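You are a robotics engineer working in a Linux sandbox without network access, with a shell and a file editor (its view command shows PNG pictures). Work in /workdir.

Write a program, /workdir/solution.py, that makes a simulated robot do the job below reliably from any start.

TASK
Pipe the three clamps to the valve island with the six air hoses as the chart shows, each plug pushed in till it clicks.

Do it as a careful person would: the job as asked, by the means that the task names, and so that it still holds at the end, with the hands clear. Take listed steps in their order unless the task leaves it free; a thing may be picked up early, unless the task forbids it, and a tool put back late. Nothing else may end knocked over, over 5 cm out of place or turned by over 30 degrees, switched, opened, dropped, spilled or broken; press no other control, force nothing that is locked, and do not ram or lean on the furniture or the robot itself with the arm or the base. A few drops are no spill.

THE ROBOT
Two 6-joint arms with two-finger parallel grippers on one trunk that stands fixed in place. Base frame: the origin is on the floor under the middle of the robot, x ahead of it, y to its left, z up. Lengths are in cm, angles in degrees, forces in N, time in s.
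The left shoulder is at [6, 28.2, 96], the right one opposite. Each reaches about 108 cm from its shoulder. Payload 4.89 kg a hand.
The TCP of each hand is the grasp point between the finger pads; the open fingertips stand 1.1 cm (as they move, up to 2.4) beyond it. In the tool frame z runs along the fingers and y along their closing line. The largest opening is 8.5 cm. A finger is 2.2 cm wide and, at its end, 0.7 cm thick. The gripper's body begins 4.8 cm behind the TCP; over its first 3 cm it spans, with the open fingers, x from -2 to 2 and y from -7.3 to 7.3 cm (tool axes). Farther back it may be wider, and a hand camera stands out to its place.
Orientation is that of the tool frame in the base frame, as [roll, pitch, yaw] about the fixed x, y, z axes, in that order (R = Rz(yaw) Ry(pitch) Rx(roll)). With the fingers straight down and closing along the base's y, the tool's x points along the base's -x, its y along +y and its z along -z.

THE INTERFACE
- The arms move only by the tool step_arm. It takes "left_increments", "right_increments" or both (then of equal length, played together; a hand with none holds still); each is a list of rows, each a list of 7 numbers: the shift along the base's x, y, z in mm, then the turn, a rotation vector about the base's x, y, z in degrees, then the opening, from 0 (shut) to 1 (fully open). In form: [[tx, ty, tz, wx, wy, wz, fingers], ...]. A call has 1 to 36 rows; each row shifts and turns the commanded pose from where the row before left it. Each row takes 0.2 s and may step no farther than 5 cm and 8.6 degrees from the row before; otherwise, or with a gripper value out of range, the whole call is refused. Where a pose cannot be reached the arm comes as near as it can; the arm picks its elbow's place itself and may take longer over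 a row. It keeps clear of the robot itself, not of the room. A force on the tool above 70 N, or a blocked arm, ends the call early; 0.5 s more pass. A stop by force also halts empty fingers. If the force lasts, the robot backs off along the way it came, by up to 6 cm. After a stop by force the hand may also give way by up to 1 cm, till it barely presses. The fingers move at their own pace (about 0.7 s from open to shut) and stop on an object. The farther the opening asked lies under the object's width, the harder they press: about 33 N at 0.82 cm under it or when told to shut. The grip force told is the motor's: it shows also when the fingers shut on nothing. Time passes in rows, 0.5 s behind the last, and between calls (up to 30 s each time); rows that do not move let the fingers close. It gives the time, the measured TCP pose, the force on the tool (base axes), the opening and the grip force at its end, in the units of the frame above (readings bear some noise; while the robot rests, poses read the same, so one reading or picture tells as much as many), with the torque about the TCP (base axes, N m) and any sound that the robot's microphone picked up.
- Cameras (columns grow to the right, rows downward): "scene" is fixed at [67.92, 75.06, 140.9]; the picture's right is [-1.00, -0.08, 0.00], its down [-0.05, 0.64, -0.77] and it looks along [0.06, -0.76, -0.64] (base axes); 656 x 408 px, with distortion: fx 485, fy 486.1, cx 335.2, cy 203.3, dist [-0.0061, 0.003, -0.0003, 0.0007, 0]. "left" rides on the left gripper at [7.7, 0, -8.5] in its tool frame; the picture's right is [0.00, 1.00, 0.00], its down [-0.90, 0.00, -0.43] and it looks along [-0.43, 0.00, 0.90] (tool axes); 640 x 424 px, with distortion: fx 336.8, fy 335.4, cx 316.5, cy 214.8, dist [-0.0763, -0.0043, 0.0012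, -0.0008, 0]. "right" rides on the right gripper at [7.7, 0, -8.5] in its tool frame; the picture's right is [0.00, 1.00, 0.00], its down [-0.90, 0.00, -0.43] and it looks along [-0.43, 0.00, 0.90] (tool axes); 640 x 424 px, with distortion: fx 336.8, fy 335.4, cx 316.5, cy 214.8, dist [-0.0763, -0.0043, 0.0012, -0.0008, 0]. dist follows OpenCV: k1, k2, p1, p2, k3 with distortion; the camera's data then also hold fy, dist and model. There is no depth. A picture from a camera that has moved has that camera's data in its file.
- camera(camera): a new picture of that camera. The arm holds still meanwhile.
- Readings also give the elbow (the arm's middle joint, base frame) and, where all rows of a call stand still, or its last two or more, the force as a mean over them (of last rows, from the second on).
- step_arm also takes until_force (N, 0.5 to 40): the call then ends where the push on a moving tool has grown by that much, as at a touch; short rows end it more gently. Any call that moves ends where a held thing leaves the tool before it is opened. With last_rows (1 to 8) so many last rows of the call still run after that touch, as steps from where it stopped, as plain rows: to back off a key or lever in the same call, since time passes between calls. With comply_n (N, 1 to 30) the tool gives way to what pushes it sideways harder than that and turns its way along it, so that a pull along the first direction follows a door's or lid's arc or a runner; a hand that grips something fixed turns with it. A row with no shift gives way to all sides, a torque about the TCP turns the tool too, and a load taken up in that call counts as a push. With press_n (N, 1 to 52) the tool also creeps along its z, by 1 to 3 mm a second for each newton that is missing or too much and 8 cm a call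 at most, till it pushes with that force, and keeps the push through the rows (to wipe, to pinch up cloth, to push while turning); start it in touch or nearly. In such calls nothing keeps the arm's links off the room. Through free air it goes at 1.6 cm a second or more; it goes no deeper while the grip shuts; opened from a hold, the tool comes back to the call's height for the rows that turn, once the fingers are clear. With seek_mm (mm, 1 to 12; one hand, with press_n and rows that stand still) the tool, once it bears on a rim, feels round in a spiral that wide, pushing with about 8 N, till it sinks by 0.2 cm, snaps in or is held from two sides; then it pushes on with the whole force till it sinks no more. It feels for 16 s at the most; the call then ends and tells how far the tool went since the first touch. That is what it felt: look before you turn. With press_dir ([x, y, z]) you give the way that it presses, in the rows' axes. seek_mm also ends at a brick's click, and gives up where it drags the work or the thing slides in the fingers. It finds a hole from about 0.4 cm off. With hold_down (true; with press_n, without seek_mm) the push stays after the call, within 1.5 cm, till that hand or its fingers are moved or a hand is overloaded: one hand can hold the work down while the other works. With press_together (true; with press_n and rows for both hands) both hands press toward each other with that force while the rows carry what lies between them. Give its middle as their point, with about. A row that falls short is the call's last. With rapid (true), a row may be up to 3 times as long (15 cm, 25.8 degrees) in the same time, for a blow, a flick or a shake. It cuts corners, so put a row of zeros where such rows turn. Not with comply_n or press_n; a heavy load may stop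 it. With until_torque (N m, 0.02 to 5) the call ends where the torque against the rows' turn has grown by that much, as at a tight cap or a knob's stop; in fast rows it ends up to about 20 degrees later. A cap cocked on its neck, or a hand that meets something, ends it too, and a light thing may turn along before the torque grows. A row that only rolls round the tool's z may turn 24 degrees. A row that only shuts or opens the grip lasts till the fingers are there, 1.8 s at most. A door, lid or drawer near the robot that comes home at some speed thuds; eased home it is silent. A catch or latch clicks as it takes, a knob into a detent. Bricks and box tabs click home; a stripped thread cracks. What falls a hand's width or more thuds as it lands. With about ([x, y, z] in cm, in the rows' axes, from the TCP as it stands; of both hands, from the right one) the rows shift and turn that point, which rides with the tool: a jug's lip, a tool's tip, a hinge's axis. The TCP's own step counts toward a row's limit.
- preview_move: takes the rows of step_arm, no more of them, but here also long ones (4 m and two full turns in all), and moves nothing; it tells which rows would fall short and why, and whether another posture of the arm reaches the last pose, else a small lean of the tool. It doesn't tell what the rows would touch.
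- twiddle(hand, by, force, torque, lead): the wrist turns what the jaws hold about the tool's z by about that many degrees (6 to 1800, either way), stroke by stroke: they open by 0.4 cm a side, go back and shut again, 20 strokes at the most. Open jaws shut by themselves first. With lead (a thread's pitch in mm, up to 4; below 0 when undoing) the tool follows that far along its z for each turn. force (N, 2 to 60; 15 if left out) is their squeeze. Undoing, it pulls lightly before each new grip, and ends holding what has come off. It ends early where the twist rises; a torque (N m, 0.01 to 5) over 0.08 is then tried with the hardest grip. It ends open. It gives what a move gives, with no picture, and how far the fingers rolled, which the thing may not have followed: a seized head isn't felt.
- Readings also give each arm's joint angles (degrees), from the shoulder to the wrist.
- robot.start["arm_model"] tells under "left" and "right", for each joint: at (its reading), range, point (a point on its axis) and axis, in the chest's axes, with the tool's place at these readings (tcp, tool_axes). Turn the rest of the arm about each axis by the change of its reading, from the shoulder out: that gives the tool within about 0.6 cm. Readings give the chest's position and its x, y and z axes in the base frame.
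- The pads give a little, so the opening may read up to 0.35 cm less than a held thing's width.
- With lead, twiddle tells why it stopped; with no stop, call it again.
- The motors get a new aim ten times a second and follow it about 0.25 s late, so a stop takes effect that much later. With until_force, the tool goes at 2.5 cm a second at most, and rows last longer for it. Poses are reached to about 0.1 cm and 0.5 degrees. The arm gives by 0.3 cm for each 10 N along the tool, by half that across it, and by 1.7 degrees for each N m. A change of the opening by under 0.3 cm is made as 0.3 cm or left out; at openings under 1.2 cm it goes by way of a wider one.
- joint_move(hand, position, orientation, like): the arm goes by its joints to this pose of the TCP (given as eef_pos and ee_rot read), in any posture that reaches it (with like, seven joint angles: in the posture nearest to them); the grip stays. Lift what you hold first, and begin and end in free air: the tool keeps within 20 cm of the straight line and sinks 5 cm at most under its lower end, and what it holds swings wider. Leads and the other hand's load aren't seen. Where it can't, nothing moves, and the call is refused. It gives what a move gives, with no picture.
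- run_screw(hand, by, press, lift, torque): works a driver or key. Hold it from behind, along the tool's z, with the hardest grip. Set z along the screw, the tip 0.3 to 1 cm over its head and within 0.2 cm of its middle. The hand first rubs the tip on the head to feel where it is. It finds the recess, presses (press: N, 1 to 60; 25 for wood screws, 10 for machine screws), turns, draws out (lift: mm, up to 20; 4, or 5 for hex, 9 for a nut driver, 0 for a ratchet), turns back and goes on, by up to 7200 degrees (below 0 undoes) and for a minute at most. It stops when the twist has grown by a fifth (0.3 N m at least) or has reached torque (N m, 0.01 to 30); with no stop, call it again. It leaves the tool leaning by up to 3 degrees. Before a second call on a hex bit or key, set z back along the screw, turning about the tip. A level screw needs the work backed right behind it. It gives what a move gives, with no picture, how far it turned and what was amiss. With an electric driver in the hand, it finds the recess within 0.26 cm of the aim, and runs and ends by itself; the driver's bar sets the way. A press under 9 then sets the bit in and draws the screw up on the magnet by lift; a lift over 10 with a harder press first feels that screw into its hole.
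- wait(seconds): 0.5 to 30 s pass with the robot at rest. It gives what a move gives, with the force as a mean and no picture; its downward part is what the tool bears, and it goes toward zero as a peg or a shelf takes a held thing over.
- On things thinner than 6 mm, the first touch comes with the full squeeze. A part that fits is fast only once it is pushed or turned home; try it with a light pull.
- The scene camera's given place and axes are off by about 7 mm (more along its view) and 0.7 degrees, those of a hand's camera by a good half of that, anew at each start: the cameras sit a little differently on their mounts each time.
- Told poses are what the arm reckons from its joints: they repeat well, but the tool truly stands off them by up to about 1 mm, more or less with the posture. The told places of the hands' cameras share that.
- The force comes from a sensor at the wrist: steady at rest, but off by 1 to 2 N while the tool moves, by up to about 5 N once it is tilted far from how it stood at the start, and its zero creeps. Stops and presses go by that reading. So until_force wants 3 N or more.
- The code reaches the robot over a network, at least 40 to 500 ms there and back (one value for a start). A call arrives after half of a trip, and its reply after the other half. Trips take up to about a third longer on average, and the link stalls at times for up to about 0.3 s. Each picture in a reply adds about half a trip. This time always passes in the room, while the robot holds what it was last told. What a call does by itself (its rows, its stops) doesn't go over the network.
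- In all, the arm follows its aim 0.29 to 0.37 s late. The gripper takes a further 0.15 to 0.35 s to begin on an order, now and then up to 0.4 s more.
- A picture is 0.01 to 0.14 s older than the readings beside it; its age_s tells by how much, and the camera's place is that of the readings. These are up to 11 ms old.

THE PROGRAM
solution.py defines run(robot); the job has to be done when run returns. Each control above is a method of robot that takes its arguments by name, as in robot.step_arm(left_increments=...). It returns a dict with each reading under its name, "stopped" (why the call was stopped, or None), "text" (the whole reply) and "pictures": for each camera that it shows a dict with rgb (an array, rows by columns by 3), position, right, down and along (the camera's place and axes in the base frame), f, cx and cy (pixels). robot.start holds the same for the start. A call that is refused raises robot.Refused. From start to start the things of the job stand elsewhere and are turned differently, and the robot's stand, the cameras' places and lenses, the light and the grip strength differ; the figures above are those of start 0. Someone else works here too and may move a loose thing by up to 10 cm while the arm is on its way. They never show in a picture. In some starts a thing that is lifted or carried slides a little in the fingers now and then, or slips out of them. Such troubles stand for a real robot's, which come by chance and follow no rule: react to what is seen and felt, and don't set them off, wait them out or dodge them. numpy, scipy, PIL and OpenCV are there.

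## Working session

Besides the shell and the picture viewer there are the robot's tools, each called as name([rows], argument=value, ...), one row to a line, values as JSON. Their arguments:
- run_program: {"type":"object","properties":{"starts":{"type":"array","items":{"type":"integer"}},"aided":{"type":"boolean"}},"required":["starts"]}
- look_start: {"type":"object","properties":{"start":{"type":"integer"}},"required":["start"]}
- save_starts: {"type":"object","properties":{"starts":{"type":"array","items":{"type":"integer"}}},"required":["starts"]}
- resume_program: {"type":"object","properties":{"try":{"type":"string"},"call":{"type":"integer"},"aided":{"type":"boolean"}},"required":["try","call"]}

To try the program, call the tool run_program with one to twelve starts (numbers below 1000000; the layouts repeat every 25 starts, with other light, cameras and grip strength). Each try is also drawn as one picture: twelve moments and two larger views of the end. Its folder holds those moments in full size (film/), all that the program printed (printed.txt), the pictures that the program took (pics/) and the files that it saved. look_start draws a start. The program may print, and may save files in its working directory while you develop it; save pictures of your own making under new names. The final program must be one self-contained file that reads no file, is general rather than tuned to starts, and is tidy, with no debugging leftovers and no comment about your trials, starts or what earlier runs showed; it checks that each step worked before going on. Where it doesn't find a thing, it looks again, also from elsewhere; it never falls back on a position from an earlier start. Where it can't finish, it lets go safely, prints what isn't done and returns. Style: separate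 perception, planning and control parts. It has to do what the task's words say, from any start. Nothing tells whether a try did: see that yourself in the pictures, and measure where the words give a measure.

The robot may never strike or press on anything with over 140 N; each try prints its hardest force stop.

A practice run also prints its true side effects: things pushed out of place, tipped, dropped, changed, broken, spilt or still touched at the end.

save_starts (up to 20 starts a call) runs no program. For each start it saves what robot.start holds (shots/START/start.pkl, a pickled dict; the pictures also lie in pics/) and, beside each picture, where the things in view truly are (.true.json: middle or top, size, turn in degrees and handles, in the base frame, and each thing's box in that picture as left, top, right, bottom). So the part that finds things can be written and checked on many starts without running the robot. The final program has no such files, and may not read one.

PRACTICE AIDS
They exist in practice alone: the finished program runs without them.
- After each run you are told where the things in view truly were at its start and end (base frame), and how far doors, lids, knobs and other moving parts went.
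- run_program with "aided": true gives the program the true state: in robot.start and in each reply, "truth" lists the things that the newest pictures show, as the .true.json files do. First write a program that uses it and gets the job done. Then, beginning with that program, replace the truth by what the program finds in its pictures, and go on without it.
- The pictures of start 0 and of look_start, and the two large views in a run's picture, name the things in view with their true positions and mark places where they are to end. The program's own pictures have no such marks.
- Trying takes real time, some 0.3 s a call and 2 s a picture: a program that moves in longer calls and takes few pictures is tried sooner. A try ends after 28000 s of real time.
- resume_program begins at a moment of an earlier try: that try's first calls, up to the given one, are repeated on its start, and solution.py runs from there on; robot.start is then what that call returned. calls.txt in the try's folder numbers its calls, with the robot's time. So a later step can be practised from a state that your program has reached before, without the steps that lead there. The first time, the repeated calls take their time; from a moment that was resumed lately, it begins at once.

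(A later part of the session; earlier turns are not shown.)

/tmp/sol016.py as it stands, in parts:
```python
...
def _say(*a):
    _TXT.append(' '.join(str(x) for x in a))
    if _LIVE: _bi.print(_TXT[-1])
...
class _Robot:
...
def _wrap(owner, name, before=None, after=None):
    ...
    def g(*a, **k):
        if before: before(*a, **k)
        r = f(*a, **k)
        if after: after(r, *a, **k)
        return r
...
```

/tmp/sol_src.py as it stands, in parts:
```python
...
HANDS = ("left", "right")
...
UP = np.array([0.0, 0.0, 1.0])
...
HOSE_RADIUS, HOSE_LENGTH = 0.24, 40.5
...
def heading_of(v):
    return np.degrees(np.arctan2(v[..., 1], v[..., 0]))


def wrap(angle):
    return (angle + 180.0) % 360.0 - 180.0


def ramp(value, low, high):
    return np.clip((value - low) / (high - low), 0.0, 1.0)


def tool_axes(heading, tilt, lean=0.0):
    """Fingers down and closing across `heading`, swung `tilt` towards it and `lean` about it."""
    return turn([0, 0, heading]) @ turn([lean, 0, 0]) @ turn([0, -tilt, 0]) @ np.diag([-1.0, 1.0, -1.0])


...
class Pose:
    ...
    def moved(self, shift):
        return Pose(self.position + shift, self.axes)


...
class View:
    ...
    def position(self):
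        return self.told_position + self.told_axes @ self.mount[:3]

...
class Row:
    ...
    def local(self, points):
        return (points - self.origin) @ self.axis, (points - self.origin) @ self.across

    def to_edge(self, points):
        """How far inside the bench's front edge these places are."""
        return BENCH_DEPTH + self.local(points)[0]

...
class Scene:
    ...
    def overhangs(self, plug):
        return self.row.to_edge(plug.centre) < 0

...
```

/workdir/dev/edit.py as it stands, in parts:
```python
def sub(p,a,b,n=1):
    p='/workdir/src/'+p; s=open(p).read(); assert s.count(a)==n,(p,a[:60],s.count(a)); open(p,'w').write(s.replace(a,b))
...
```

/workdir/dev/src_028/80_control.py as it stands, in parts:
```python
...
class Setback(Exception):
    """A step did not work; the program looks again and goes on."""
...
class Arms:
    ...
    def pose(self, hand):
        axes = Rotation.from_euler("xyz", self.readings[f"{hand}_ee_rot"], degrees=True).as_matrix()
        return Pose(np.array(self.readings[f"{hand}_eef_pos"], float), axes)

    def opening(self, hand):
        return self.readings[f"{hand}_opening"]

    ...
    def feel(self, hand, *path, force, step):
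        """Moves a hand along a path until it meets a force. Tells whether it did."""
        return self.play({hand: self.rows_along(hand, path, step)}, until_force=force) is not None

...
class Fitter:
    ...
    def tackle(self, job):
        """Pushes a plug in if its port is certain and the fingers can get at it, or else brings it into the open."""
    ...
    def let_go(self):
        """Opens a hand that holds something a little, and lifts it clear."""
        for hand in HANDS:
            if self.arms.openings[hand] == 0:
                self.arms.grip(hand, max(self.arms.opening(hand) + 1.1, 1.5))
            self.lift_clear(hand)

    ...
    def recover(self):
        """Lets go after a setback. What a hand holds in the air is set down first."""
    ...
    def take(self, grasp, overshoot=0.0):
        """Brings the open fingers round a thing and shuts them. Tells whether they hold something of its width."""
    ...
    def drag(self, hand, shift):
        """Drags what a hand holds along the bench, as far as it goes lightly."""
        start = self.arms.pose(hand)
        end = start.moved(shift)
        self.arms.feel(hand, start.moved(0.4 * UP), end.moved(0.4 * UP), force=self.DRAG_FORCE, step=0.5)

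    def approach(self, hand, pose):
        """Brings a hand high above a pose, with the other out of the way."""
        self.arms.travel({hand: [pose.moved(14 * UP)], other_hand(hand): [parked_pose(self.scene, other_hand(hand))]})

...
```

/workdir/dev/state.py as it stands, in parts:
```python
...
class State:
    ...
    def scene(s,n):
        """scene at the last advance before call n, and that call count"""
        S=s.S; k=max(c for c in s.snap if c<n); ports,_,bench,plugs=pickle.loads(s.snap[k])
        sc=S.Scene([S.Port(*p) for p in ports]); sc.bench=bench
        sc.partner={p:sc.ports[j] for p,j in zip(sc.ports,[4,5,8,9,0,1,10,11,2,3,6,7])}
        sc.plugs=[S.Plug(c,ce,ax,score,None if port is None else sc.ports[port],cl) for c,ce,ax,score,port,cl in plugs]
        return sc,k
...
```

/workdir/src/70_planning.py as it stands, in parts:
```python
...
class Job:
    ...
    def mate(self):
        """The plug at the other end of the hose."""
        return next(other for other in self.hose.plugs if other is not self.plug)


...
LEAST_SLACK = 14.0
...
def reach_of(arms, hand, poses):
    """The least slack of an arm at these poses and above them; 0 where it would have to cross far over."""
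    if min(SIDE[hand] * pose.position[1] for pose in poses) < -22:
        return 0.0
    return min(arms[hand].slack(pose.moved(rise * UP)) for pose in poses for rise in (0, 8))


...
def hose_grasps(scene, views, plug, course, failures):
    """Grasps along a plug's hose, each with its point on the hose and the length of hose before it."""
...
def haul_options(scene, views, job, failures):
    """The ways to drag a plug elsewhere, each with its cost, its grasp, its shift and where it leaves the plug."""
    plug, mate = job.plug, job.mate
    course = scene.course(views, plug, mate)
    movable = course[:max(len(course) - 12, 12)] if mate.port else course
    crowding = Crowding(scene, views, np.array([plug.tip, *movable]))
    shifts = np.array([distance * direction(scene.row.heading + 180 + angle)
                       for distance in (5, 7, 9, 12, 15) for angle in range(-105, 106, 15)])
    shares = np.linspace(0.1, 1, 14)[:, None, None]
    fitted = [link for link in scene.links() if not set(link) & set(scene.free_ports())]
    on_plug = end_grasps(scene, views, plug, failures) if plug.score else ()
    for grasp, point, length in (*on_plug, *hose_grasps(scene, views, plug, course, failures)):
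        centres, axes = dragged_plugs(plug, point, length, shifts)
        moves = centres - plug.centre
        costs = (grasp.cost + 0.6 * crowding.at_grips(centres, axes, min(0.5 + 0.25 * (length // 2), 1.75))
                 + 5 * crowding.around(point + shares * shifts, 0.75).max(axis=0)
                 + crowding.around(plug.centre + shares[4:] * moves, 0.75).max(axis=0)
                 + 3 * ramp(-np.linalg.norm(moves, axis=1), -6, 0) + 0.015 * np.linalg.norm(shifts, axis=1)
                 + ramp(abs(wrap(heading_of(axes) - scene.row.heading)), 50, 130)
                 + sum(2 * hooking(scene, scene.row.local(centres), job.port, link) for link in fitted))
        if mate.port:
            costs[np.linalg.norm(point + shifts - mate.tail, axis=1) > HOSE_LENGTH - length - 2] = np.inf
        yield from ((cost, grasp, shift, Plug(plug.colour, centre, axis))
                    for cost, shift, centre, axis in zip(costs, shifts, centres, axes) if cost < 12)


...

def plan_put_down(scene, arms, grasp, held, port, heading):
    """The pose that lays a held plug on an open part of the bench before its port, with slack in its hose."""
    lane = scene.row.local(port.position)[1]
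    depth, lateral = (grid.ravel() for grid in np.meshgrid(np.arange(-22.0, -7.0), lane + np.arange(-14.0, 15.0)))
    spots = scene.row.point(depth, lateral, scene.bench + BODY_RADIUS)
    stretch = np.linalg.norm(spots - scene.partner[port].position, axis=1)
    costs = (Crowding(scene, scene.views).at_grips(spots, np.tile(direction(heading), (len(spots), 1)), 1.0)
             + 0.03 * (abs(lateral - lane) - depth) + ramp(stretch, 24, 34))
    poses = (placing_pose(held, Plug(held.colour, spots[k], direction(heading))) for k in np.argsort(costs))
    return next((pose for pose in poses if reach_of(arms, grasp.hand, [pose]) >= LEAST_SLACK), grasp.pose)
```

```bash
cd /workdir && cat src/80_control.py
```

```text
# ======================================================================================
# Control
# ======================================================================================

class Setback(Exception):
    """A step did not work; the program looks again and goes on."""


class GiveUp(Exception):
    """The job cannot be finished."""


class Arms:
    """Moves the two arms along straight lines, and takes their cameras' pictures."""

    MAX_ROWS, MAX_TURN = 36, 8.0
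    GIVE = 0.025  # cm for each newton

    def __init__(self, robot):
        self.robot, self.readings = robot, robot.start
        self.kinematics = {hand: Kinematics(robot.start["arm_model"][hand], robot.start) for hand in HANDS}
        self.mounts = {hand: np.zeros(6) for hand in HANDS}
        self.openings = dict.fromkeys(HANDS, FULL_OPENING)
        self.sounds = []

    def pose(self, hand):
        axes = Rotation.from_euler("xyz", self.readings[f"{hand}_ee_rot"], degrees=True).as_matrix()
        return Pose(np.array(self.readings[f"{hand}_eef_pos"], float), axes)

    def opening(self, hand):
        return self.readings[f"{hand}_opening"]

    def force(self, hand):
        return np.array(self.readings[f"{hand}_force"], float)

    def listen(self, reply):
        if reply.get("heard"):
            self.sounds.append(str(reply["heard"]))
        return reply

    def look(self, hand):
        return View(self.listen(self.robot.camera(camera=hand))["pictures"][hand], hand, self.mounts[hand])

    def heard(self, sound):
        """Whether a sound has come since this was last asked."""
        matches = [entry for entry in self.sounds if sound in entry]
        self.sounds = [entry for entry in self.sounds if entry not in matches]
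        return bool(matches)

    def rows_along(self, hand, path, step):
        """The rows that take a hand through these poses. It never turns past the back, where the wrist ends."""
        rows, pose = [], self.pose(hand)
        for goal in path:
            headings = [wrap(heading_of(end.axes[:, 1]) - 90) for end in (pose, goal)]
            halfway = Pose((pose.position + goal.position) / 2, tool_axes(np.mean(headings), 0))
            for target in (halfway, goal) if np.ptp(headings) > 160 else (goal,):
                shift, rotation = target.position - pose.position, turn_between(pose.axes, target.axes)
                count = int(max(np.linalg.norm(shift) / step, np.linalg.norm(rotation) / self.MAX_TURN)) + 1
                rows += [[*(10 * shift / count), *(rotation / count)]] * count
                pose = target
        return rows

    def play(self, rows, **options):
        """Plays rows of increments, given by hand. Tells why they were stopped, or None."""
        length = max(map(len, rows.values()))
        for first in range(0, length, self.MAX_ROWS):
            last = min(first + self.MAX_ROWS, length)
            increments = {f"{hand}_increments": [[*map(float, row), self.openings[hand] / FULL_OPENING]
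                                                 for row in (own + [[0.0] * 6] * length)[first:last]]
                          for hand, own in rows.items()}
            self.readings = self.listen(self.robot.step_arm(**increments, **options))
            if self.readings["stopped"]:
                return self.readings["stopped"]
        return None

    def travel(self, paths, step=4.5):
        """Moves through free air along paths of poses, given by hand."""
        stopped = self.play({hand: self.rows_along(hand, path, step) for hand, path in paths.items()})
        if stopped:
            raise Setback(stopped)

    def check_arrival(self, hand, goal):
        pose = self.pose(hand)
        shift, rotation = goal.position - pose.position, turn_between(pose.axes, goal.axes)
        if np.linalg.norm(shift) > 0.5 or np.linalg.norm(rotation) > 3:
            raise Setback(f"the {hand} hand fell short of its aim")

    def reach(self, hand, *path, step=4.5):
        """Moves one hand through free air, and makes sure that it arrives."""
        self.travel({hand: path}, step)
        self.check_arrival(hand, path[-1])

    def feel(self, hand, *path, force, step):
        """Moves a hand along a path until it meets a force. Tells whether it did."""
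        return self.play({hand: self.rows_along(hand, path, step)}, until_force=force) is not None

    def ease_off(self, hand, way):
        """Takes back most of the push that a hand keeps up along `way`, and never so much that it pulls."""
        push = -self.force(hand) @ way
        if push > 8:
            self.play({hand: self.rows_along(hand, [self.pose(hand).moved(-self.GIVE * (push - 4) * way)], 0.2)})

    def seek(self, hand, way, force):
        """Feels for a hole with what the hand holds, and presses it in."""
        self.play({hand: [[0.0] * 6] * 3}, press_n=force, seek_mm=4, press_dir=[float(x) for x in way])

    def grip(self, hand, opening):
        self.openings[hand] = opening
        self.play({hand: [[0.0] * 6]})


class Fitter:
    """Does the job: finds the ports, reads the chart, and then pushes in one plug after another."""

    MAX_ROUNDS = 60
    STANDOFF = NIPPLE_LENGTH + 2.2
    RIM_FORCE, PUSH, SNAG_FORCE, DRAG_FORCE = 12.0, 30.0, 4.5, 6.0

    def __init__(self, robot):
        self.arms = Arms(robot)
        self.scene = None
        self.attempts = {}
        self.touchdowns = {}
        self.hooked = set()

    def work(self):
        ports, views = self.find_ports()
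        self.scene = Scene(ports)
        self.read_chart(views)
        self.measure_bench()
        for _ in range(self.MAX_ROUNDS):
            try:
                if self.advance():
                    return
            except Setback as setback:
                print(f"Looking again: {setback}")
                self.recover()
        raise GiveUp("too many attempts")

    def advance(self):
        """Takes the next step. Tells whether the job is done."""
        scene = self.scene
        if self.arms.heard("pop") or scene.unlatched() or not scene.free_ports():
            scene.check_seats(self.look_at_row())
            if scene.unlatched():
                self.press_home(scene.unlatched()[0])
                return False
            if not scene.free_ports():
                return True
        jobs = self.survey()
        if not jobs:
            raise Setback("a plug or its hose was not found")
        job = min(jobs, key=lambda job: self.attempts.get(job.plug, 0) // 4)
        self.attempts[job.plug] = self.attempts.get(job.plug, 0) + 1
        if not scene.is_found(job.plug, job.mate) and scene.is_found(job.mate, job.plug):
            scene.follow_hose(job.plug, job.mate)
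        self.tackle(job)
        return False

    def report(self):
        """What is still to be done."""
        if self.scene is None:
            return "no hose is fitted"
        done = [plug.port for plug in self.scene.plugs if plug.clicked]
        missing = [str(k) for k, port in enumerate(self.scene.ports, 1) if port not in done]
        return f"counted from the left, these ports have no plug clicked in: {', '.join(missing) or 'none'}"

    # ---- looking ---------------------------------------------------------------------

    def look_from(self, poses):
        self.arms.openings = dict.fromkeys(HANDS, FULL_OPENING)
        self.arms.travel({hand: [pose] for hand, pose in poses.items()})
        return [self.arms.look(hand) for hand in poses]

    def look_with_both(self, middle, spread, heading=0.0, tilt=0.0, lean=0.0):
        """Two pictures, from poses that mirror each other about a point."""
        return self.look_from({hand: Pose(middle + (0, SIDE[hand] * spread, 0),
                                          tool_axes(SIDE[hand] * heading, tilt, SIDE[hand] * lean)) for hand in HANDS})

    def look_with_one(self, hand, pose):
        """A picture from one hand, with the other out of the way."""
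        other = other_hand(hand)
        self.arms.travel({hand: [pose], other: [parked_pose(self.scene, other)]})
        return self.arms.look(hand)

    def look_at_row(self, spread=15.0):
        row = self.scene.row
        return self.look_with_both(row.point(-7, 0, row.origin[2] + 16), spread)

    def find_ports(self):
        """Gives the ports from left to right, and the pictures that show them."""
        views, row = [], None
        for x, y, z, tilt in ((62, 0, 98, 40), (72, 0, 100, 15), (58, 8, 102, 25), (66, -8, 96, 30), (50, 0, 100, 35)):
            views += self.look_with_both(np.array([x, y, z], float), 19, 0, tilt)
            row = find_port_row([ring for view in views for ring in find_rings(view)])
            if row:
                break
        else:
            raise GiveUp("the ports were not found")
        close_looks = ((-13, 0, 19, -25, 20, 0), (-12, 0, 16, 15, 20, -20), (-15, 0, 20, -10, 35, 15),
                       (-14, 6, 16, 0, 20, 0), (-14, -6, 16, 0, 20, 0), (-20, 0, 24, -10, 30, 0))
        for count, (depth, lateral, spread, heading, tilt, lean) in enumerate(close_looks, 1):
            views += self.look_with_both(row[0] + (depth, lateral, 11), spread, heading, tilt, lean)
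            if count >= 3:
                ports = locate_ports(views, self.arms.mounts)
                if len(ports) == PORT_COUNT and all(a.colour != b.colour for a, b in itertools.pairwise(ports)):
                    return ports, views
        raise GiveUp("not all twelve ports were found")

    def read_chart(self, label_views):
        scene, row = self.scene, self.scene.row
        hands = sorted(HANDS, key=lambda hand: -SIDE[hand] * row.origin[1])
        for hand, spread, depth, tilt in zip(hands * 2, (20, 15, 12.5, 24), (-10, -10, -7, -18), (68, 68, 62, 64)):
            pose = Pose(row.point(depth, 3 * SIDE[hand], row.origin[2] + 22), tool_axes(row.heading, tilt))
            scene.partner = read_piping(self.look_with_one(hand, pose), label_views, row, scene.ports)
            if scene.partner:
                return
            label_views = label_views + self.look_at_row(spread)
        raise GiveUp("the chart could not be read")

    def measure_bench(self):
        row = self.scene.row
        for depth, spread, height in ((-20, 15, 22), (-26, 15, 26), (-16, 18, 18)):
            views = self.look_with_both(row.point(depth, 0, row.origin[2] + height), spread)
            self.scene.bench = find_bench_height(views, row, lambda points: row.local(points)[0] < -3)
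            if self.scene.bench is not None:
                return
        raise GiveUp("no plugs were found on the bench")

    def survey(self):
        """Looks over the bench, from more places until the next job is beyond doubt. Gives the jobs."""
        scene = self.scene
        scene.begin_survey()
        for depth, spread, height in ((-20, 17, 36), (-29, 15, 34), (-15, 27, 30), (-18, 14, 22)):
            scene.add_overviews(self.look_with_both(scene.row.point(depth, 0, scene.bench + height), spread))
            jobs = plan_jobs(scene)
            if (len(scene.plugs) == PORT_COUNT and jobs and is_certain(scene, jobs[0])
                    and scene.is_found(jobs[0].plug, jobs[0].mate)):
                break
        return jobs

    def inspect(self, hand, plug):
        """Takes a close look at a plug."""
        heading = self.scene.row.heading + np.clip(wrap(plug.heading - self.scene.row.heading), -90, 90)
        poses = [camera_pose(plug.centre, 21, heading, tilt) for tilt in (0, 8, 16, 24)]
        reached = (pose for pose in poses if self.arms.kinematics[hand].slack(pose) >= LEAST_SLACK)
        view = self.look_with_one(hand, next(reached, poses[-1]))
        before = plug.centre
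        self.scene.track([view])
        if np.linalg.norm(plug.centre - before) > 3:
            raise Setback(f"a {plug.colour} plug has moved")
        return view

    # ---- handling --------------------------------------------------------------------

    def tackle(self, job):
        """Pushes a plug in if its port is certain and the fingers can get at it, or else brings it into the open."""
        scene, kinematics, plug = self.scene, self.arms.kinematics, job.plug
        hand, tilts = choose_hand(scene, kinematics, plug, job.port)
        views = [self.inspect(hand, plug), *scene.views]
        lying = find_raised_plug(views[:3], plug)
        plug.centre, plug.axis = lying.centre, lying.axis
        failures = self.touchdowns.setdefault(plug, [])
        grip, taken = plan_grip(scene, kinematics, views, plug, hand, tilts, failures), plug
        direct = grip is not None and is_certain(scene, job)
        if grip is None:
            taken = plug if plug.axis @ scene.row.axis > -0.2 else replace(plug, axis=-plug.axis)
            grip = plan_any_grip(scene, kinematics, views, taken, failures)
        patience = 1.0 + 0.2 * self.attempts[plug]
        cost = np.inf if grip is None else grip.cost + 3 * (plug in self.hooked) + 2 * (not direct)
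        self.hooked.discard(plug)
        haul = plan_haul(scene, kinematics, views, job, failures) if cost > patience else None
        if haul and 0.5 * haul.cost + patience < cost:
            failures.append(haul.pose.position)
            return self.haul(haul)
        if grip is None:
            raise Setback(f"the fingers cannot get at a {plug.colour} plug")
        failures.append(grip.touchdown[0].position)
        if grip.hand != hand:
            self.approach(grip.hand, grip.touchdown[0])
        held = self.pick_up(taken, grip)
        if direct:
            return self.connect(job, grip, held)
        side = np.sign(wrap(plug.heading - scene.row.heading))
        return self.put_down(job, grip, held, scene.row.heading - (0 if taken is plug else 110 * side))

    def let_go(self):
        """Opens a hand that holds something a little, and lifts it clear."""
        for hand in HANDS:
            if self.arms.openings[hand] == 0:
                self.arms.grip(hand, max(self.arms.opening(hand) + 1.1, 1.5))
            self.lift_clear(hand)

    def lift_clear(self, hand):
        """Lifts a hand above the work. A taut hose that clings to a finger is given slack, so that it slips off."""
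        arms = self.arms
        for _ in range(6):
            pose = arms.pose(hand)
            rise = self.scene.row.origin[2] + 12 - pose.position[2]
            if rise < 1 or not arms.feel(hand, pose.moved(rise * UP), force=self.SNAG_FORCE, step=0.5):
                return
            pose, slack = arms.pose(hand), unit(arms.force(hand) * (1, 1, 0) + 0.01 * self.scene.row.axis)
            ends = [pose.moved(distance * slack) for distance in (4, 2, 1)]
            arms.feel(hand, next((end for end in ends if hand_is_clear(self.scene, end, arms.opening(hand))), pose),
                      force=2 * self.SNAG_FORCE, step=0.5)
        raise GiveUp(f"the {hand} hand is caught")

    def recover(self):
        """Lets go after a setback. What a hand holds in the air is set down first."""
        arms = self.arms
        for hand in HANDS:
            pose = arms.pose(hand)
            drop = pose.position[2] - (self.scene.bench + FINGER_REACH + 0.5)
            if arms.openings[hand] == 0 and arms.opening(hand) > 0.15 and drop > 1 and not self.scene.unlatched():
                arms.feel(hand, pose.moved(-drop * UP), force=4, step=0.5)
        self.let_go()

    def take(self, grasp, overshoot=0.0):
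        """Brings the open fingers round a thing and shuts them. Tells whether they hold something of its width."""
        arms, hand = self.arms, grasp.hand
        pose, arms.openings[hand] = grasp.touchdown
        backward = -pose.axes[:, 2]
        arms.reach(hand, *[pose.moved(9 * backward)] * 3, pose.moved(2.4 * backward), step=2.5)
        arms.feel(hand, pose.moved(-overshoot * backward), force=4, step=0.3)
        if arms.pose(hand).position[2] - pose.position[2] > 0.22:
            raise Setback("something lies under the fingers")
        if grasp.slide:
            arms.grip(hand, grasp.opening)
            arms.feel(hand, *grasp.slide[1:], grasp.pose, force=self.DRAG_FORCE, step=0.3)
        arms.grip(hand, 0.0)
        return grasp.widths[0] < arms.opening(hand) < grasp.widths[1]

    def drag(self, hand, shift):
        """Drags what a hand holds along the bench, as far as it goes lightly."""
        start = self.arms.pose(hand)
        end = start.moved(shift)
        self.arms.feel(hand, start.moved(0.4 * UP), end.moved(0.4 * UP), force=self.DRAG_FORCE, step=0.5)

    def approach(self, hand, pose):
        """Brings a hand high above a pose, with the other out of the way."""
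        self.arms.travel({hand: [pose.moved(14 * UP)], other_hand(hand): [parked_pose(self.scene, other_hand(hand))]})

    def haul(self, grasp):
        """Drags a plug into the open by its hose or by one of its ends."""
        self.approach(grasp.hand, grasp.pose)
        if not self.take(grasp, overshoot=0.2):
            raise Setback(f"the fingers missed a hose or its plug and closed to {self.arms.opening(grasp.hand):.2f} cm")
        self.drag(grasp.hand, grasp.shift)
        self.let_go()

    def pick_up(self, plug, grasp):
        """Grips a plug and draws it out from under other hoses. Gives its pose in the tool's frame."""
        arms, hand = self.arms, grasp.hand
        if self.take(grasp) and grasp.slide:
            plug = self.correct_grip(plug, grasp)
        held = as_gripped(plug, arms.pose(hand))
        if grasp.shift is not None:
            self.drag(hand, grasp.shift)
        if not BODY_WIDTHS[0] < arms.opening(hand) < BODY_WIDTHS[1]:
            raise Setback(f"the fingers missed a {plug.colour} plug and closed to {arms.opening(hand):.2f} cm")
        return held

    def correct_grip(self, plug, grasp):
        """Looks whether a plug gave way to the sliding fingers, and follows it. Gives the plug as it lies now."""
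        arms, hand = self.arms, grasp.hand
        tool = arms.pose(hand)
        seen = find_held_plug(arms.look(hand), in_base(as_gripped(plug, tool), tool), tool)
        better = seen and plan_regrip(self.scene, tool, seen, grasp.opening)
        if not better:
            return plug
        arms.grip(hand, grasp.opening)
        arms.feel(hand, better, force=self.DRAG_FORCE, step=0.3)
        arms.grip(hand, 0.0)
        return replace(plug, centre=seen.centre)

    def carry(self, hand, plug, goal):
        """Carries a held plug over the other hoses. If one holds it back, it is brought back to where it was."""
        arms = self.arms

        def stopped_on(path):
            stopped = arms.feel(hand, *path, force=self.DRAG_FORCE, step=2.5)
            if arms.opening(hand) < BODY_RADIUS:
                raise Setback(f"a {plug.colour} plug has slipped out of the fingers")
            return stopped

        path = plan_carry(self.scene, arms.pose(hand), goal)
        if stopped_on(path) and any(map(stopped_on, plan_unhooking(self.scene, arms.pose(hand), path))):
            stopped_on(path[:1])
            self.hooked.add(plug)
            raise Setback(f"a hose holds a {plug.colour} plug back")
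        arms.check_arrival(hand, goal)

    def connect(self, job, grasp, held):
        """Carries a held plug to its port and pushes it in, or else lays it down to be taken afresh."""
        self.carry(grasp.hand, job.plug, placing_pose(held, seated_plug(job.port, self.STANDOFF)))
        if not self.push_in(grasp.hand, held, job.plug, job.port):
            self.put_down(job, grasp, held, self.scene.row.heading)
            raise Setback(f"a {job.plug.colour} plug did not go in")
        self.let_go()

    def push_in(self, hand, held, plug, port):
        """Lines a held plug up by sight and pushes it in. Tells whether it stays in the port.

        If the fingers are in the way of the last push, the plug is left unlatched, to be gripped afresh.
        """
        arms = self.arms
        for _ in range(2):
            view, tool = arms.look(hand), arms.pose(hand)
            seen = find_held_plug(view, in_base(held, tool), tool)
            if seen is None:
                return False
            held = in_tool(seen, tool)
            home = plan_seating(arms.kinematics[hand], held, Port(port.colour, sight_port(view, port), port.axis))
            if home is None:
                return False
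            arms.reach(hand, home.moved(-(NIPPLE_LENGTH + 0.5) * port.axis), step=0.6)
            self.scene.seat(plug, port)
            if arms.feel(hand, home.moved(-LATCH_TRAVEL * port.axis), force=self.RIM_FORCE, step=0.08):
                arms.seek(hand, port.axis, self.RIM_FORCE)
            if (arms.pose(hand).position - home.position) @ port.axis > 0.45 - NIPPLE_LENGTH:
                plug.clicked = nose_room(held) > 0.17 and self.click_in(hand, home, port)
                return True
            self.scene.unseat(plug)
            arms.reach(hand, home.moved(-self.STANDOFF * port.axis), step=0.6)
        return False

    def click_in(self, hand, home, port):
        """Pushes a plug that has entered its port straight on, and eases off again. Tells whether it clicked."""
        arms = self.arms
        for overshoot in (0.6, 1.1):
            pose = arms.pose(hand)
            stroke = (home.position - pose.position) @ port.axis + overshoot
            arms.feel(hand, pose.moved(stroke * port.axis), force=self.PUSH, step=0.08)
            arms.ease_off(hand, port.axis)
            if arms.heard("snap"):
                return True
        return False

    def put_down(self, job, grasp, held, heading):
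        """Lays a held plug on an open part of the bench."""
        pose = plan_put_down(self.scene, self.arms.kinematics, grasp, held, job.port, heading)
        self.carry(grasp.hand, job.plug, pose.moved(1.5 * UP))
        self.arms.feel(grasp.hand, pose, force=4, step=0.3)
        job.plug.centre = in_base(held, pose).centre
        self.let_go()

    def press_home(self, plug):
        """Takes a plug that sits in its port without being latched, and pushes it the rest of the way."""
        scene, port = self.scene, plug.port
        hand, tilts = choose_hand(scene, self.arms.kinematics, plug, port)
        tilt = tilts[0] if tilts else max(TILTS)
        pose = plug_pose(scene, plug, tilt)
        self.approach(hand, pose)
        gap = (seated_plug(port).centre - plug.centre) @ port.axis
        if not self.take(Grasp(hand, pose, 2.6, BODY_WIDTHS)):
            raise Setback(f"the fingers missed a {plug.colour} plug in its port")
        plug.clicked = self.click_in(hand, pose.moved(gap * port.axis), port) or gap < SEATED_GAP
        self.let_go()

    def withdraw(self):
        """Lets go, and takes both hands away from the work."""
        if self.scene is not None:
            self.let_go()
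            self.arms.travel({hand: [parked_pose(self.scene, hand)] for hand in HANDS})


def run(robot):
    fitter = Fitter(robot)
    try:
        fitter.work()
        print("All six hoses are fitted as the chart shows.")
    except (GiveUp, Setback, robot.Refused) as reason:
        print(f"Not finished ({reason}): {fitter.report()}.")
    with contextlib.suppress(GiveUp, Setback, robot.Refused):
        fitter.withdraw()
```

```bash
cd /workdir && cat src/50_hoses.py; cat dev/t19.py; cat dev/mkresume.py; cat dev/state.py; cat dev/extra.py
```

```text
# ---- hoses ---------------------------------------------------------------------------

TRACE_STEP = 0.5
WORST_TRACE = 14.0  # the cost above which a traced course is no hose


def hose_costs(view, colour):
    """What it costs a traced hose to pass each pixel: nothing on its colour, little where it may be hidden."""
    other = cv2.dilate(view.paint[other_colour(colour)], np.ones((3, 3), np.uint8))
    own = ramp(view.tint[colour], 0.08, 0.42)
    return ((1 - own) * (1 - 0.7 * np.maximum(other, view.hidden))).astype(np.float32)


def hose_end(view, plug, height):
    """Where a plug's hose seems to begin on a level plane, its heading there, and the length that this adds."""
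    first, second = view.on_plane(view.project(np.array([plug.tail, plug.tail - plug.axis])), UP * height)
    return first, heading_of(second - first), 0.7 * (first - plug.tail) @ plug.axis


def trace_hose(view, costs, plug, others, height):
    """Follows a plug's hose by beam search. Gives the cost and the course of the best way to each other plug.

    A None among the other plugs stands for a hose that may end anywhere.
    """
    start, heading, extra = hose_end(view, plug, height)
    ends = [hose_end(view, other, height) if other else (None, None, 0.0) for other in others]
    bends = np.array([-28.0, -16.0, -8.0, -3.0, 0.0, 3.0, 8.0, 16.0, 28.0])
    points, headings, totals = start[None], np.array([heading]), np.zeros(1)
    history, best = [], [(np.inf, 0, 0)] * len(others)
    for step in range(1, int((HOSE_LENGTH + 8) / TRACE_STEP)):
        parents = np.repeat(np.arange(len(points)), len(bends))
        headings = (headings[:, None] + bends).ravel()
        points = points[parents] + TRACE_STEP * direction(headings)
        totals = (totals[:, None] + 0.5 * (bends / 25) ** 2).ravel() + view.at(costs, points, outside=0.3)
        order = np.argsort(totals)
        cells = np.round(np.column_stack([points[:, :2] / 0.2, headings % 360 / 8])[order]) @ (1e8, 1e3, 1)
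        keep = order[np.sort(np.unique(cells, return_index=True)[1])[:900]]
        points, headings, totals = points[keep], headings[keep], totals[keep]
        history.append((points, parents[keep]))
        for k, (end, end_heading, end_extra) in enumerate(ends):
            surplus = step * TRACE_STEP - HOSE_LENGTH - extra - end_extra
            if abs(surplus) < 8:
                final = totals + (surplus / 1.5) ** 2
                if end is not None:
                    final += ((points - end) ** 2).sum(axis=1) / 0.4 ** 2
                    final += (wrap(headings - end_heading - 180) / 30) ** 2
                best[k] = min(best[k], (final.min(), step, final.argmin()))
    results = []
    for cost, steps, index in best:
        course = []
        for points, parents in reversed(history[:steps]):
            course.append(points[index])
            index = parents[index]
        results.append((cost, np.array([start] + course[::-1])))
    return results


def best_trace(views, costs, plug, other, height):
    """The cost, the course and the view of the best way from a plug to another in any of these pictures."""
    traces = [(*trace_hose(view, own, plug, [other], height)[0], view)
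              for view, own in zip(views, costs) if view.frames(plug.tail)]
    return min(traces, key=lambda trace: trace[0], default=(np.inf, None, None))


def lift_course(views, colour, course, eye):
    """Moves each point of a course traced from `eye` along its line of sight, to where all pictures show the hose."""
    rises = np.arange(0, 8, 0.2)
    sights = (eye - course) / (eye - course)[:, 2:]
    points = course[:, None] + rises[:, None] * sights[:, None]
    costs = 0.02 * rises + np.mean([view.at(cv2.blur(hose_costs(view, colour), (3, 3)), points, outside=0.3)
                                    for view in views], axis=0)
    climbs = 0.6 * np.subtract.outer(rises, rises) ** 2
    totals, parents = costs[0], []
    for cost in costs[1:]:
        parents.append((totals + climbs).argmin(axis=1))
        totals = (totals + climbs).min(axis=1) + cost
    levels = [totals.argmin()]
    for parent in reversed(parents):
        levels.append(parent[levels[-1]])
    return points[np.arange(len(course)), levels[::-1]]


def centre_on_hose(views, colour, point, tangent, lowest):
    """The middle of a hose near a point of its course, not under the height `lowest`, and how surely it is there."""
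    across, rise = (grid.ravel() for grid in np.meshgrid(np.arange(-0.8, 0.81, 0.08), np.arange(-0.6, 1.1, 0.2)))
    rise = np.maximum(rise, lowest - point[2])
    middles = point + across[:, None] * unit(np.cross(UP, tangent)) + rise[:, None] * UP
    points = middles[:, None] + np.array([-0.8, -0.4, 0, 0.4, 0.8])[:, None] * tangent
    shown = [view for view in views if view.shows(point)]
    if not shown:
        return point, 0.0
    strength = np.min([view.at(ramp(view.tint[colour], 0.1, 0.7), points).mean(axis=1) for view in shown], axis=0)
    best = np.argmax(strength - 0.1 * abs(across) - 0.08 * abs(rise))
    return middles[best], min(view.at(view.paint[colour], points[best]).mean() for view in shown)


def occupancy(views, points):
    """How likely each point in space is in a plug or a hose: only if no picture shows it to be free."""
    return np.min([view.at(view.unsure, points, outside=1.0) for view in views], axis=0)


def draw_beads(image, view, centres, radius, value):
    """Draws a row of balls into a picture."""
    for centre, pixel in zip(centres, view.project(centres)):
        size = radius * view.focal[0] / ((centre - view.position) @ view.axes[:, 2])
        if pixel[0] > -999:
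            cv2.circle(image, tuple(int(16 * x) for x in pixel), int(16 * size), value, -1, cv2.LINE_8, 4)


class Clutter:
    """All that is near a thing to be gripped, but not that thing. The first of the pictures shows it best."""

    def __init__(self, views, colour, hose, plug, other_plugs):
        self.view, *self.others = views
        image = self.view.painted.copy()
        draw_beads(image, self.view, hose, HOSE_RADIUS + 0.2, 0)
        for other in other_plugs:
            draw_beads(image, self.view, other.along(np.linspace(-1.8, 0, 8)), FERRULE_RADIUS, 1)
            draw_beads(image, self.view, other.along(np.linspace(0, 2.6, 16)), NIPPLE_RADIUS, 1)
        if plug:
            draw_beads(image, self.view, plug.along(np.linspace(-1.1, 1.1, 12)), BODY_RADIUS + 0.15, 0)
        self.image = np.max([image, self.view.paint[other_colour(colour)], self.view.hidden], axis=0)

    def on_bench(self, points):
        return self.view.at(self.image, points, outside=1.0)

    def in_air(self, points):
        return np.minimum(self.on_bench(points), occupancy(self.others, points))


# follow_hose on lost plugs: cost and end in every view
from state import *
import time
S=load()
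name=sys.argv[1]; R=State(S,name); ims=[]
bt=S.best_trace
def spy(views,costs,plug,other,h):
    if other is None:
        print('   ',' '.join('%.1f(%.0f,%.0f)'%(c,*sc.row.local(course[-1])) for v,o in zip(views,costs) if v.frames(plug.tail) for c,course in S.trace_hose(v,o,plug,[None],h)))
    return bt(views,costs,plug,other,h)
S.best_trace=spy
for n in map(int,sys.argv[2].split(',')):
    R.V={}; sc,close=R.at_job(n,True); p=sc.plugs[11]; m=sc.plugs[9]
    t=time.time(); sc.follow_hose(p,m); print(n,np.round(sc.row.local(p.centre),1),'%.1fs'%(time.time()-t))
# mkresume.py ROUNDS RUN:CALL ... : extra2.py that makes the program go on from the advance at those calls (chosen by the robot's time)
import sys,pickle,glob
states=[]
for a in sys.argv[2:]:
    run,call=a.split(':')
    d=glob.glob('/workdir/runs/'+run)[0]; snap=pickle.load(open(d+'/snap.pkl','rb')); k=max(c for c in snap if c<=int(call))
    st,L=pickle.load(open(d+'/log.pkl','rb')); keep={a:st[a] for a in ('arm_model','chest position','chest axes')}
    t=[r['time'] for _,_,r in L[:k] if 'time' in r][-1]
    states.append((t,keep,snap[k])); print(run,'resume at call',k,'time',t)
open('/workdir/dev/extra2.py','w').write('''
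_STATES = _pickle.loads(%r)
_init = Arms.__init__
def _i(s, robot):
    global _PORTS, _BENCH, _PLUGS
    _, st, snap = min(_STATES, key=lambda e: abs(e[0] - robot.start['time']))
    _PORTS, mounts, _BENCH, _PLUGS = _pickle.loads(snap)
    robot.start = dict(robot.start, **st); _init(s, robot); s.mounts.update(mounts)
Arms.__init__ = _i
def _ports(s): return [Port(*p) for p in _PORTS], []
def _chart(s, v):
    sc = s.scene; sc.partner = {p: sc.ports[j] for p, j in zip(sc.ports, [4,5,8,9,0,1,10,11,2,3,6,7])}; sc.bench = _BENCH
    sc.plugs = [Plug(c, ce, ax, score, None if port is None else sc.ports[port], cl) for c, ce, ax, score, port, cl in _PLUGS]
Fitter.find_ports = _ports; Fitter.read_chart = _chart; Fitter.measure_bench = lambda s: None
Fitter.MAX_ROUNDS = %d
''' % (pickle.dumps(states), int(sys.argv[1])))
# scene state of a run at an `advance` (from snap.pkl), for the current sources
import sys,pickle,glob,re,numpy as np,cv2
sys.path.insert(0,'/workdir/dev')
from lib import load
from pics import files
class State:
    def __init__(s,S,name):
        s.S=S; s.d=glob.glob('/workdir/runs/'+name)[0]; s.start,s.L=pickle.load(open(s.d+'/log.pkl','rb')); s.F=files(s.d)
        s.snap=pickle.load(open(s.d+'/snap.pkl','rb')); s.V={}
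        s.mounts=pickle.loads(s.snap[min(s.snap)])[1]
        s.kin={h:S.Kinematics(s.start['arm_model'][h],s.start) for h in S.HANDS}
        s.text=open(s.d+'/log.txt').read().split('\n')
    def view(s,n):
        if n not in s.V:
            _,k,r=s.L[n-1]; h=k['camera']
            s.V[n]=s.S.View(dict(r['pictures'][h],rgb=cv2.imread(s.F[n])[...,::-1].copy()),h,s.mounts[h])
        return s.V[n]
    def scene(s,n):
        """scene at the last advance before call n, and that call count"""
        S=s.S; k=max(c for c in s.snap if c<n); ports,_,bench,plugs=pickle.loads(s.snap[k])
        sc=S.Scene([S.Port(*p) for p in ports]); sc.bench=bench
        sc.partner={p:sc.ports[j] for p,j in zip(sc.ports,[4,5,8,9,0,1,10,11,2,3,6,7])}
        sc.plugs=[S.Plug(c,ce,ax,score,None if port is None else sc.ports[port],cl) for c,ce,ax,score,port,cl in plugs]
        return sc,k
    def jobs(s):
        """(call of the last overview, plug index, port index, colour, depth, lateral) of each job"""
        out=[]; n=0
        for l in s.text:
            w=l.split()
            if w and w[0].startswith('#'): n=int(w[0][1:])
            m=re.match(r'JOB (\d+) ([rb])\((\S+),(\S+),h(\S+)\) (\d+)',l)
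            if m: out.append((n,int(m[1]),int(m[6]),m[2],float(m[3]),float(m[4])))
        return out
    def at_job(s,n,trace=False):
        """scene after the survey that ends with call n, and the close view"""
        sc,k=s.scene(n); cams=[c for c in sorted(s.F) if k<c<=n]
        views=[s.view(c) for c in cams]
        if trace: sc.add_overviews(views)
        else: sc.views=views; sc.track(views)
        close=s.view(min(c for c in s.F if c>n))
        return sc,close
_wrap(Fitter, 'find_ports', after=lambda r, s: _say('ports', r[0][0].position, r[0][-1].position, s.arms.mounts))
def _pp(r, v, lv, row, P):
    got = r and [P.index(r[q]) for q in P]
    _say('chart', 'ok' if got == [4, 5, 8, 9, 0, 1, 10, 11, 2, 3, 6, 7] else got)
_wrap(_G, 'read_piping', after=_pp)
_wrap(Fitter, 'measure_bench', after=lambda r, s: _say('bench %.2f' % s.scene.bench))
def _sv(r, s):
    sc = s.scene
    _say('SURVEY', ' '.join('%d%s(%.0f,%.0f,h%.0f,%.2f)' % (sc.plugs.index(p), p.colour[0], *sc.row.local(p.centre), p.heading, p.score) for p in sc.loose()),
         '||', ' '.join('%d-%d v%.0f m%.0f' % (*map(sc.plugs.index, h.plugs), sc.votes.get(frozenset(h.plugs), 0), min(h.margin, 99)) for c in COLOURS for h in sc.hoses(c)))
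_wrap(Fitter, 'survey', after=_sv)
_SNAP = {}
def _adv(s):
    sc = s.scene; v, sc.views = sc.views, []
    _SNAP[len(_LOG)] = _pickle.dumps(([(p.colour, p.position, p.axis) for p in sc.ports], s.arms.mounts, sc.bench,
        [(p.colour, p.centre, p.axis, p.score, p.port and sc.ports.index(p.port), p.clicked) for p in sc.plugs]))
    sc.views = v
    if not _LIVE: _pickle.dump(_SNAP, open('snap.pkl', 'wb'))
_wrap(Fitter, 'advance', before=_adv)
_wrap(Fitter, 'tackle', before=lambda s, j: _say('JOB', s.scene.plugs.index(j.plug), '%s(%.1f,%.1f,h%.0f)' % (j.plug.colour[0], *s.scene.row.local(j.plug.centre), j.plug.heading), s.scene.ports.index(j.port), j.port.position))
_wrap(Fitter, 'inspect', after=lambda r, s, h, p: _say('  inspect', _P(p)))
_wrap(_G, 'find_raised_plug', after=lambda r, v, p: r is p or _say('NOTE raised %.1f' % (r.centre[2] - p.centre[2])))
_wrap(_G, 'plan_grip', after=lambda r, *a: _say('NOTE', 'nogrip' if r is None else 'c%.2f' % r.cost))
_wrap(_G, 'plan_haul', after=lambda r, sc, a, v, j, f: _say('NOTE', 'nohaul' if r is None else 'haul%.2f' % r.cost))
_wrap(Fitter, 'haul', before=lambda s, g: _say('NOTE HAUL@(%.0f,%.0f)by(%.0f,%.0f)' % (*s.scene.row.local(g.pose.position), *g.shift[:2])))
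_wrap(Fitter, 'take', before=lambda s, g, **k: (_say('  take', g.pose.position), _say('NOTE %s%d o%.1f z%.2f' % (g.hand[0], np.degrees(np.arccos(min(1, -g.pose.axes[2, 2]))) + 0.01, g.opening, g.pose.position[2] - s.scene.bench) + ('' if not g.slide else ' SLIDE%.1f/%.1f' % (-(g.slide[0].position - g.slide[1].position) @ g.slide[1].axes[:, 0], g.entry_opening)) + ('' if g.shift is None or g.widths != BODY_WIDTHS else ' BACK%.1f' % np.linalg.norm(g.shift)))))
_wrap(Fitter, 'press_home', before=lambda s, p: _say('JOB', s.scene.plugs.index(p), 'PRESS', s.scene.ports.index(p.port)))
_wrap(_G, 'plan_put_down', after=lambda r, sc, *a: _say('NOTE PUTDOWN(%.0f,%.0f)h%.0f' % (*sc.row.local(r.position), a[-1])))
_wrap(_G, 'plan_unhooking', before=lambda *a: _say('NOTE UNHOOK'))
_wrap(Fitter, 'click_in', after=lambda r, *a: r or _say('NOTE NOCLICK'))
_wrap(_G, 'find_held_plug', after=lambda r, v, e, t: _say('NOTE held', None if r is None else 'p%.0f s%.2f %.2f,%.2f,%.2f' % (np.degrees(np.arcsin(r.axis[2])), r.score, *(r.centre - e.centre))))
_wrap(_G, 'sight_port', after=lambda r, v, p: _say('  ring', r - p.position))
_wrap(_G, 'find_seat_gap', after=lambda r, v, p: _say('NOTE', 'g-' if r is None else 'g%.2f' % r))
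_wrap(Scene, 'check_seats', before=lambda s, v: _say('JOB seats'))
_wrap(_G, 'plan_seating', after=lambda r, a, h, p: _say('NOTE room%.2f' % nose_room(h) + ('' if r else ' BADHOLD t%.0f' % tilt_of(h))))
_wrap(Scene, 'follow_hose', after=lambda r, s, p, m: _say('NOTE', 'FOLLOW(%.0f,%.0f)' % s.row.local(p.centre)))
_wrap(_G, 'plan_regrip', after=lambda r, sc, t, p, o: _say('NOTE', ('REGRIP' if r else 'ok') + '%.1f' % nose_room(in_tool(p, t))))
```

```bash
cd /workdir && sed -n '/#14[0-9] /,/#17[5-9] /p' runs/028_start132/log.txt | cut -c1-260 | head -90; cat dev/mp.py; cat dev/t12.py | head -40
```

```text
  #140 t360(5) l n4 {'until_force': 6.0} [64.46 17.02 76.81] [ 180.    -0.2 -172.1] F[0.3, -0.2, 1.3] o1.48/38   
  #141 t372(25) l n12 {'until_force': 6.0} [78.33 22.04 79.74] [ 180.    -0.3 -179.6] F[-0.2, -0.1, 1.2] o1.48/38   
  #142 cam left
NOTE held p0 s0.88 -0.01,0.07,-0.01
  ring [ 0.    0.04 -0.01]
NOTE room0.59
  #143 t374(4) l n3  [80.   21.94 79.64] [180.   -0.3 179.9] F[0.0, 0.1, 1.0] o1.48/39   
  #144 t378(12) l n17 {'until_force': 12.0} [81.29 21.98 79.71] [179.9  -0.4 179.9] F[-4.4, 1.4, 2.2] o1.48/39   
  #145 t383(9) l n16 {'until_force': 30.0} [82.03 21.99 79.73] [ 179.8   -1.1 -180. ] F[-20.9, 3.3, 5.5] o1.48/39 snap  
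  #146 t384(3) l n3  [82.02 21.99 79.72] [179.9  -0.7 179.9] F[-10.8, 1.7, 2.8] o1.48/39   
  #147 t386(3) l n1  [82.01 22.   79.72] [179.9  -0.7 179.9] F[-0.2, -0.2, 1.2] o2.60/0   
  #148 t391(4) l n21 {'until_force': 4.5} [82.24 21.98 89.98] [179.8  -0.2 179.9] F[0.2, -0.4, 1.0] o2.60/0   
  #149 t394(3) lr n9     
  #150 cam left
  #151 cam right
SURVEY 0b(-9,27,h-20,0.95) 1b(-22,-23,h1,0.91) 4b(-7,32,h-20,0.92) 5b(-21,-28,h1,0.94) 11r(-14,-1,h-63,0.95) || 0-4 v12 m18 1-5 v0 m18 9-11 v10 m99
JOB 11 r(-14.1,-1.1,h-63) 9 [83.6  -5.59 77.99]
  #152 t398(2) lr n8     
  #153 cam right
  inspect r(69.48 9.43 74.72 h-63 p-0.0 s0.97)
NOTE c3.17
NOTE haul0.57
NOTE HAUL@(-19,7)by(-13,-7)
  #154 t403(3) lr n13     
  take [65.04 18.01 76.42]
NOTE l0 o1.3 z2.45
  #155 t406(2) l n8  [65.   18.04 78.88] [180.   0. 115.] F[0.1, -0.5, 1.4] o1.28/0   
  #156 t408(5) l n9 {'until_force': 4} [65.06 18.05 76.45] [180.   0. 115.] F[-0.2, -0.4, 2.5] o1.28/0  stopped in row 9 (left hand): the force on the tool changed by as much as was asked; the commanded pose now li 
  #157 t410(4) l n1  [65.06 18.05 76.44] [180.   0. 115.] F[0.4, -0.6, 1.9] o0.41/39   
  #158 t418(23) l n32 {'until_force': 6.0} [52.06 10.59 76.84] [179.9   0.  114.9] F[1.3, 0.0, 1.3] o0.41/39   
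  #159 t419(5) l n1  [52.07 10.59 76.84] [180.    0.  114.9] F[0.6, -0.3, 1.2] o1.51/0   
  #160 t426(18) l n27 {'until_force': 4.5} [52.01 10.6  90.09] [179.9   0.  114.9] F[0.2, -0.2, 0.9] o1.51/0   
  #161 t430(8) lr n9     
  #162 cam left
  #163 cam right
  #164 t434(4) lr n3     
  #165 cam left
  #166 cam right
  #167 t440(5) lr n5     
  #168 cam left
  #169 cam right
  #170 t447(5) lr n4     
  #171 cam left
  #172 cam right
SURVEY 0b(-9,27,h-19,0.97) 1b(-21,-23,h1,0.94) 4b(-7,32,h-20,0.94) 5b(-21,-28,h1,0.99) 11r(-14,-1,h-63,0.00) || 0-4 v12 m30 1-5 v12 m30 9-11 v0 m99
NOTE FOLLOW(1,6)
JOB 11 r(1.4,6.1,h1) 9 [83.6  -5.59 77.99]
  #173 t458(6) lr n10     
  #174 cam left
  inspect r(84.96 16.59 74.72 h1 p0.0 s0.00)
NOTE nogrip
NOTE nogrip
NOTE nogrip
NOTE haul1.74
NOTE HAUL@(-6,4)by(-5,-8)
  #175 t461(2) lr n3     
# mp.py RUN:n[,n] ... [o|c]: pictures from several runs in one sheet
import sys,glob,cv2,numpy as np
sys.path.insert(0,'/workdir/dev')
from pics import files
ims=[]
for a in sys.argv[1:]:
    run,ns=a.split(':'); d=glob.glob('/workdir/runs/'+run)[0]; F=files(d)
    for n in ns.split(','):
        n=min(c for c in F if c>=int(n)); im=cv2.imread(F[n])[::-1,::-1][90:,90:550].copy()
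        cv2.putText(im,'%s #%d'%(run.split('start')[1],n),(5,im.shape[0]-8),0,0.6,(0,255,0),2); ims.append(im)
n=min(len(ims),4 if len(ims) not in (5,6,9) else 3)
while len(ims)%n: ims.append(ims[0]*0)
cv2.imwrite('/workdir/v/a.png',np.vstack([np.hstack(ims[i:i+n]) for i in range(0,len(ims),n)]))
from state import *
import time
S=load()
for a in sys.argv[1:]:
    name,ns=a.split(':'); R=State(S,name); J={j[0]:j for j in R.jobs()}
    for n in map(int,ns.split(',')):
        t=time.time()
        _,i,port,c,d,l=J[n]; sc,close=R.at_job(n,True); sc.track([close])
        plug=min((p for p in sc.loose() if p.colour[0]==c),key=lambda p:np.linalg.norm((p.centre-sc.row.point(d,l,74.7))))
        hose=[h for h in sc.hoses(plug.colour) if plug in h.plugs][0]
        views=[close,*sc.views]; g=S.plan_haul(sc,R.kin,views,S.Job(plug,sc.ports[port],hose),[])
        hand,tilts=S.choose_hand(sc,R.kin,plug,sc.ports[port]); gg=S.plan_grip(sc,R.kin,views,plug,hand,tilts,[])
        print(name,n,(d,l),'haul',g and (round(g.cost,2),np.round(sc.row.local(g.pose.position),1),g.shift[:2],g.opening,g.widths),'grip',gg and (round(gg.cost,2),len(gg.slide)),tilts,'%.1fs'%(time.time()-t))
```

```bash
cd /workdir/dev && python3 - <<'E'
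from edit import *
sub('70_planning.py','''        moves = centres - plug.centre
''','''        moves, room = centres - plug.centre, scene.row.to_edge(point + shifts)
''')
sub('70_planning.py','''                 + ramp(abs(wrap(heading_of(axes) - scene.row.heading)), 50, 130)
''','''                 + ramp(abs(wrap(heading_of(axes) - scene.row.heading)), 50, 130) + 0.3 * np.maximum(8 - room, 0)
''')
sub('70_planning.py','''        if mate.port:
            costs[np.linalg.norm(point + shifts - mate.tail, axis=1) > HOSE_LENGTH - length - 2] = np.inf
''','''        if mate.port:  # a hose that is drawn straight from its port swings its free end out towards the edge
            slack = HOSE_LENGTH - length - np.linalg.norm(point + shifts - mate.tail, axis=1)
            costs += np.where(slack < 2, np.inf, 3 * ramp(-slack, -12, -4) * ramp(length - room, -7, -1))
''')
sub('70_planning.py','''def plan_put_down(''','''def plan_retrieval(scene, arms, views, job, failures):
    """A grasp on a hose whose plug hangs over the edge, and the way that lays it across the bench; or None."""
    row, course = scene.row, scene.course(views, job.plug, job.mate)
    lane = row.local(job.mate.tail)[1]
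    side = np.sign(row.local(job.port.position)[1] - lane)
    for grasp, point, length in sorted(hose_grasps(scene, views, job.plug, course, failures), key=lambda g: g[0].cost):
        start = grasp.pose
        goal = Pose(row.point(-16, lane + side * max(HOSE_LENGTH - length - 11, 0), start.position[2] + 1),
                    tool_axes(row.heading - 100 * side, 0))
        halfway = Pose((start.position + goal.position) / 2, tool_axes(row.heading - 50 * side, 0))
        path = [halfway.moved(14 * UP), goal.moved(14 * UP), goal]
        slack, hand = max((reach_of(arms, hand, (start, goal)), hand) for hand in HANDS)
        if slack >= LEAST_SLACK:
            return replace(grasp, hand=hand), path
    return None


def plan_put_down(''')
sub('80_control.py','''        self.tackle(job)
        return False
''','''        if scene.overhangs(job.plug):
            self.retrieve(job)
        else:
            self.tackle(job)
        return False
''')
sub('80_control.py','''    def haul(self, grasp):
        """Drags a plug into the open by its hose or by one of its ends."""
        self.approach(grasp.hand, grasp.pose)
        if not self.take(grasp, overshoot=0.2):
            raise Setback(f"the fingers missed a hose or its plug and closed to {self.arms.opening(grasp.hand):.2f} cm")
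        self.drag(grasp.hand, grasp.shift)
        self.let_go()
''','''    def catch(self, grasp):
        """Takes hold of a hose or of one of a plug's ends."""
        self.approach(grasp.hand, grasp.pose)
        if not self.take(grasp, overshoot=0.2):
            raise Setback(f"the fingers missed a hose or its plug and closed to {self.arms.opening(grasp.hand):.2f} cm")

    def haul(self, grasp):
        """Drags a plug into the open."""
        self.catch(grasp)
        self.drag(grasp.hand, grasp.shift)
        self.let_go()

    def retrieve(self, job):
        """Lifts a plug that hangs over the bench's edge by its hose, and lays it down farther in."""
        failures = self.touchdowns.setdefault(job.plug, [])
        plan = plan_retrieval(self.scene, self.arms.kinematics, self.scene.views, job, failures)
        if plan is None:
            raise Setback(f"a {job.plug.colour} plug hangs over the edge, and the fingers cannot get at its hose")
        grasp, path = plan
        failures.append(grasp.pose.position)
        self.catch(grasp)
        self.arms.feel(grasp.hand, *path, force=self.DRAG_FORCE, step=1.0)
        self.recover()
''')
E
cat edit.py; cat >> extra.py <<'E'
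_wrap(Fitter, 'retrieve', before=lambda s, j: _say('JOB', s.scene.plugs.index(j.plug), 'RETRIEVE', s.scene.ports.index(j.port)))
_wrap(_G, 'plan_retrieval', after=lambda r, sc, *a: _say('NOTE', r and 'AT(%.0f,%.0f)TO(%.0f,%.0f)' % (*sc.row.local(r[0].pose.position), *sc.row.local(r[1][-1].position))))
E
cd .. && cat dev/build.sh; python3 dev/mkresume.py 4 028_start132:161 028_start132:149 && dev/build.sh; awk 'length>120' src/*.py
```

```text
def sub(p,a,b,n=1):
    p='/workdir/src/'+p; s=open(p).read(); assert s.count(a)==n,(p,a[:60],s.count(a)); open(p,'w').write(s.replace(a,b))
def between(p,a,b,new):
    p='/workdir/src/'+p; s=open(p).read(); i=s.index(a); j=s.index(b,i) if b else len(s); open(p,'w').write(s[:i]+new+s[j:])
#!/bin/bash
# build.sh [final]
cd /workdir
cat src/*.py > solution.py
if [ "$1" != final ]; then
  python3 - <<'PY'
import os
e=open('/workdir/dev/extra.py').read()
if os.path.exists('/workdir/dev/extra2.py'): e+=open('/workdir/dev/extra2.py').read()
open('/workdir/solution.py','a').write('\n_EXTRA = '+repr(e)+open('/workdir/dev/hook.py').read())
PY
fi
python3 -c "import ast;ast.parse(open('/workdir/solution.py').read())" && wc -l solution.py
028_start132 resume at call 160 time 425.8
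028_start132 resume at call 148 time 391.1
2192 solution.py
```

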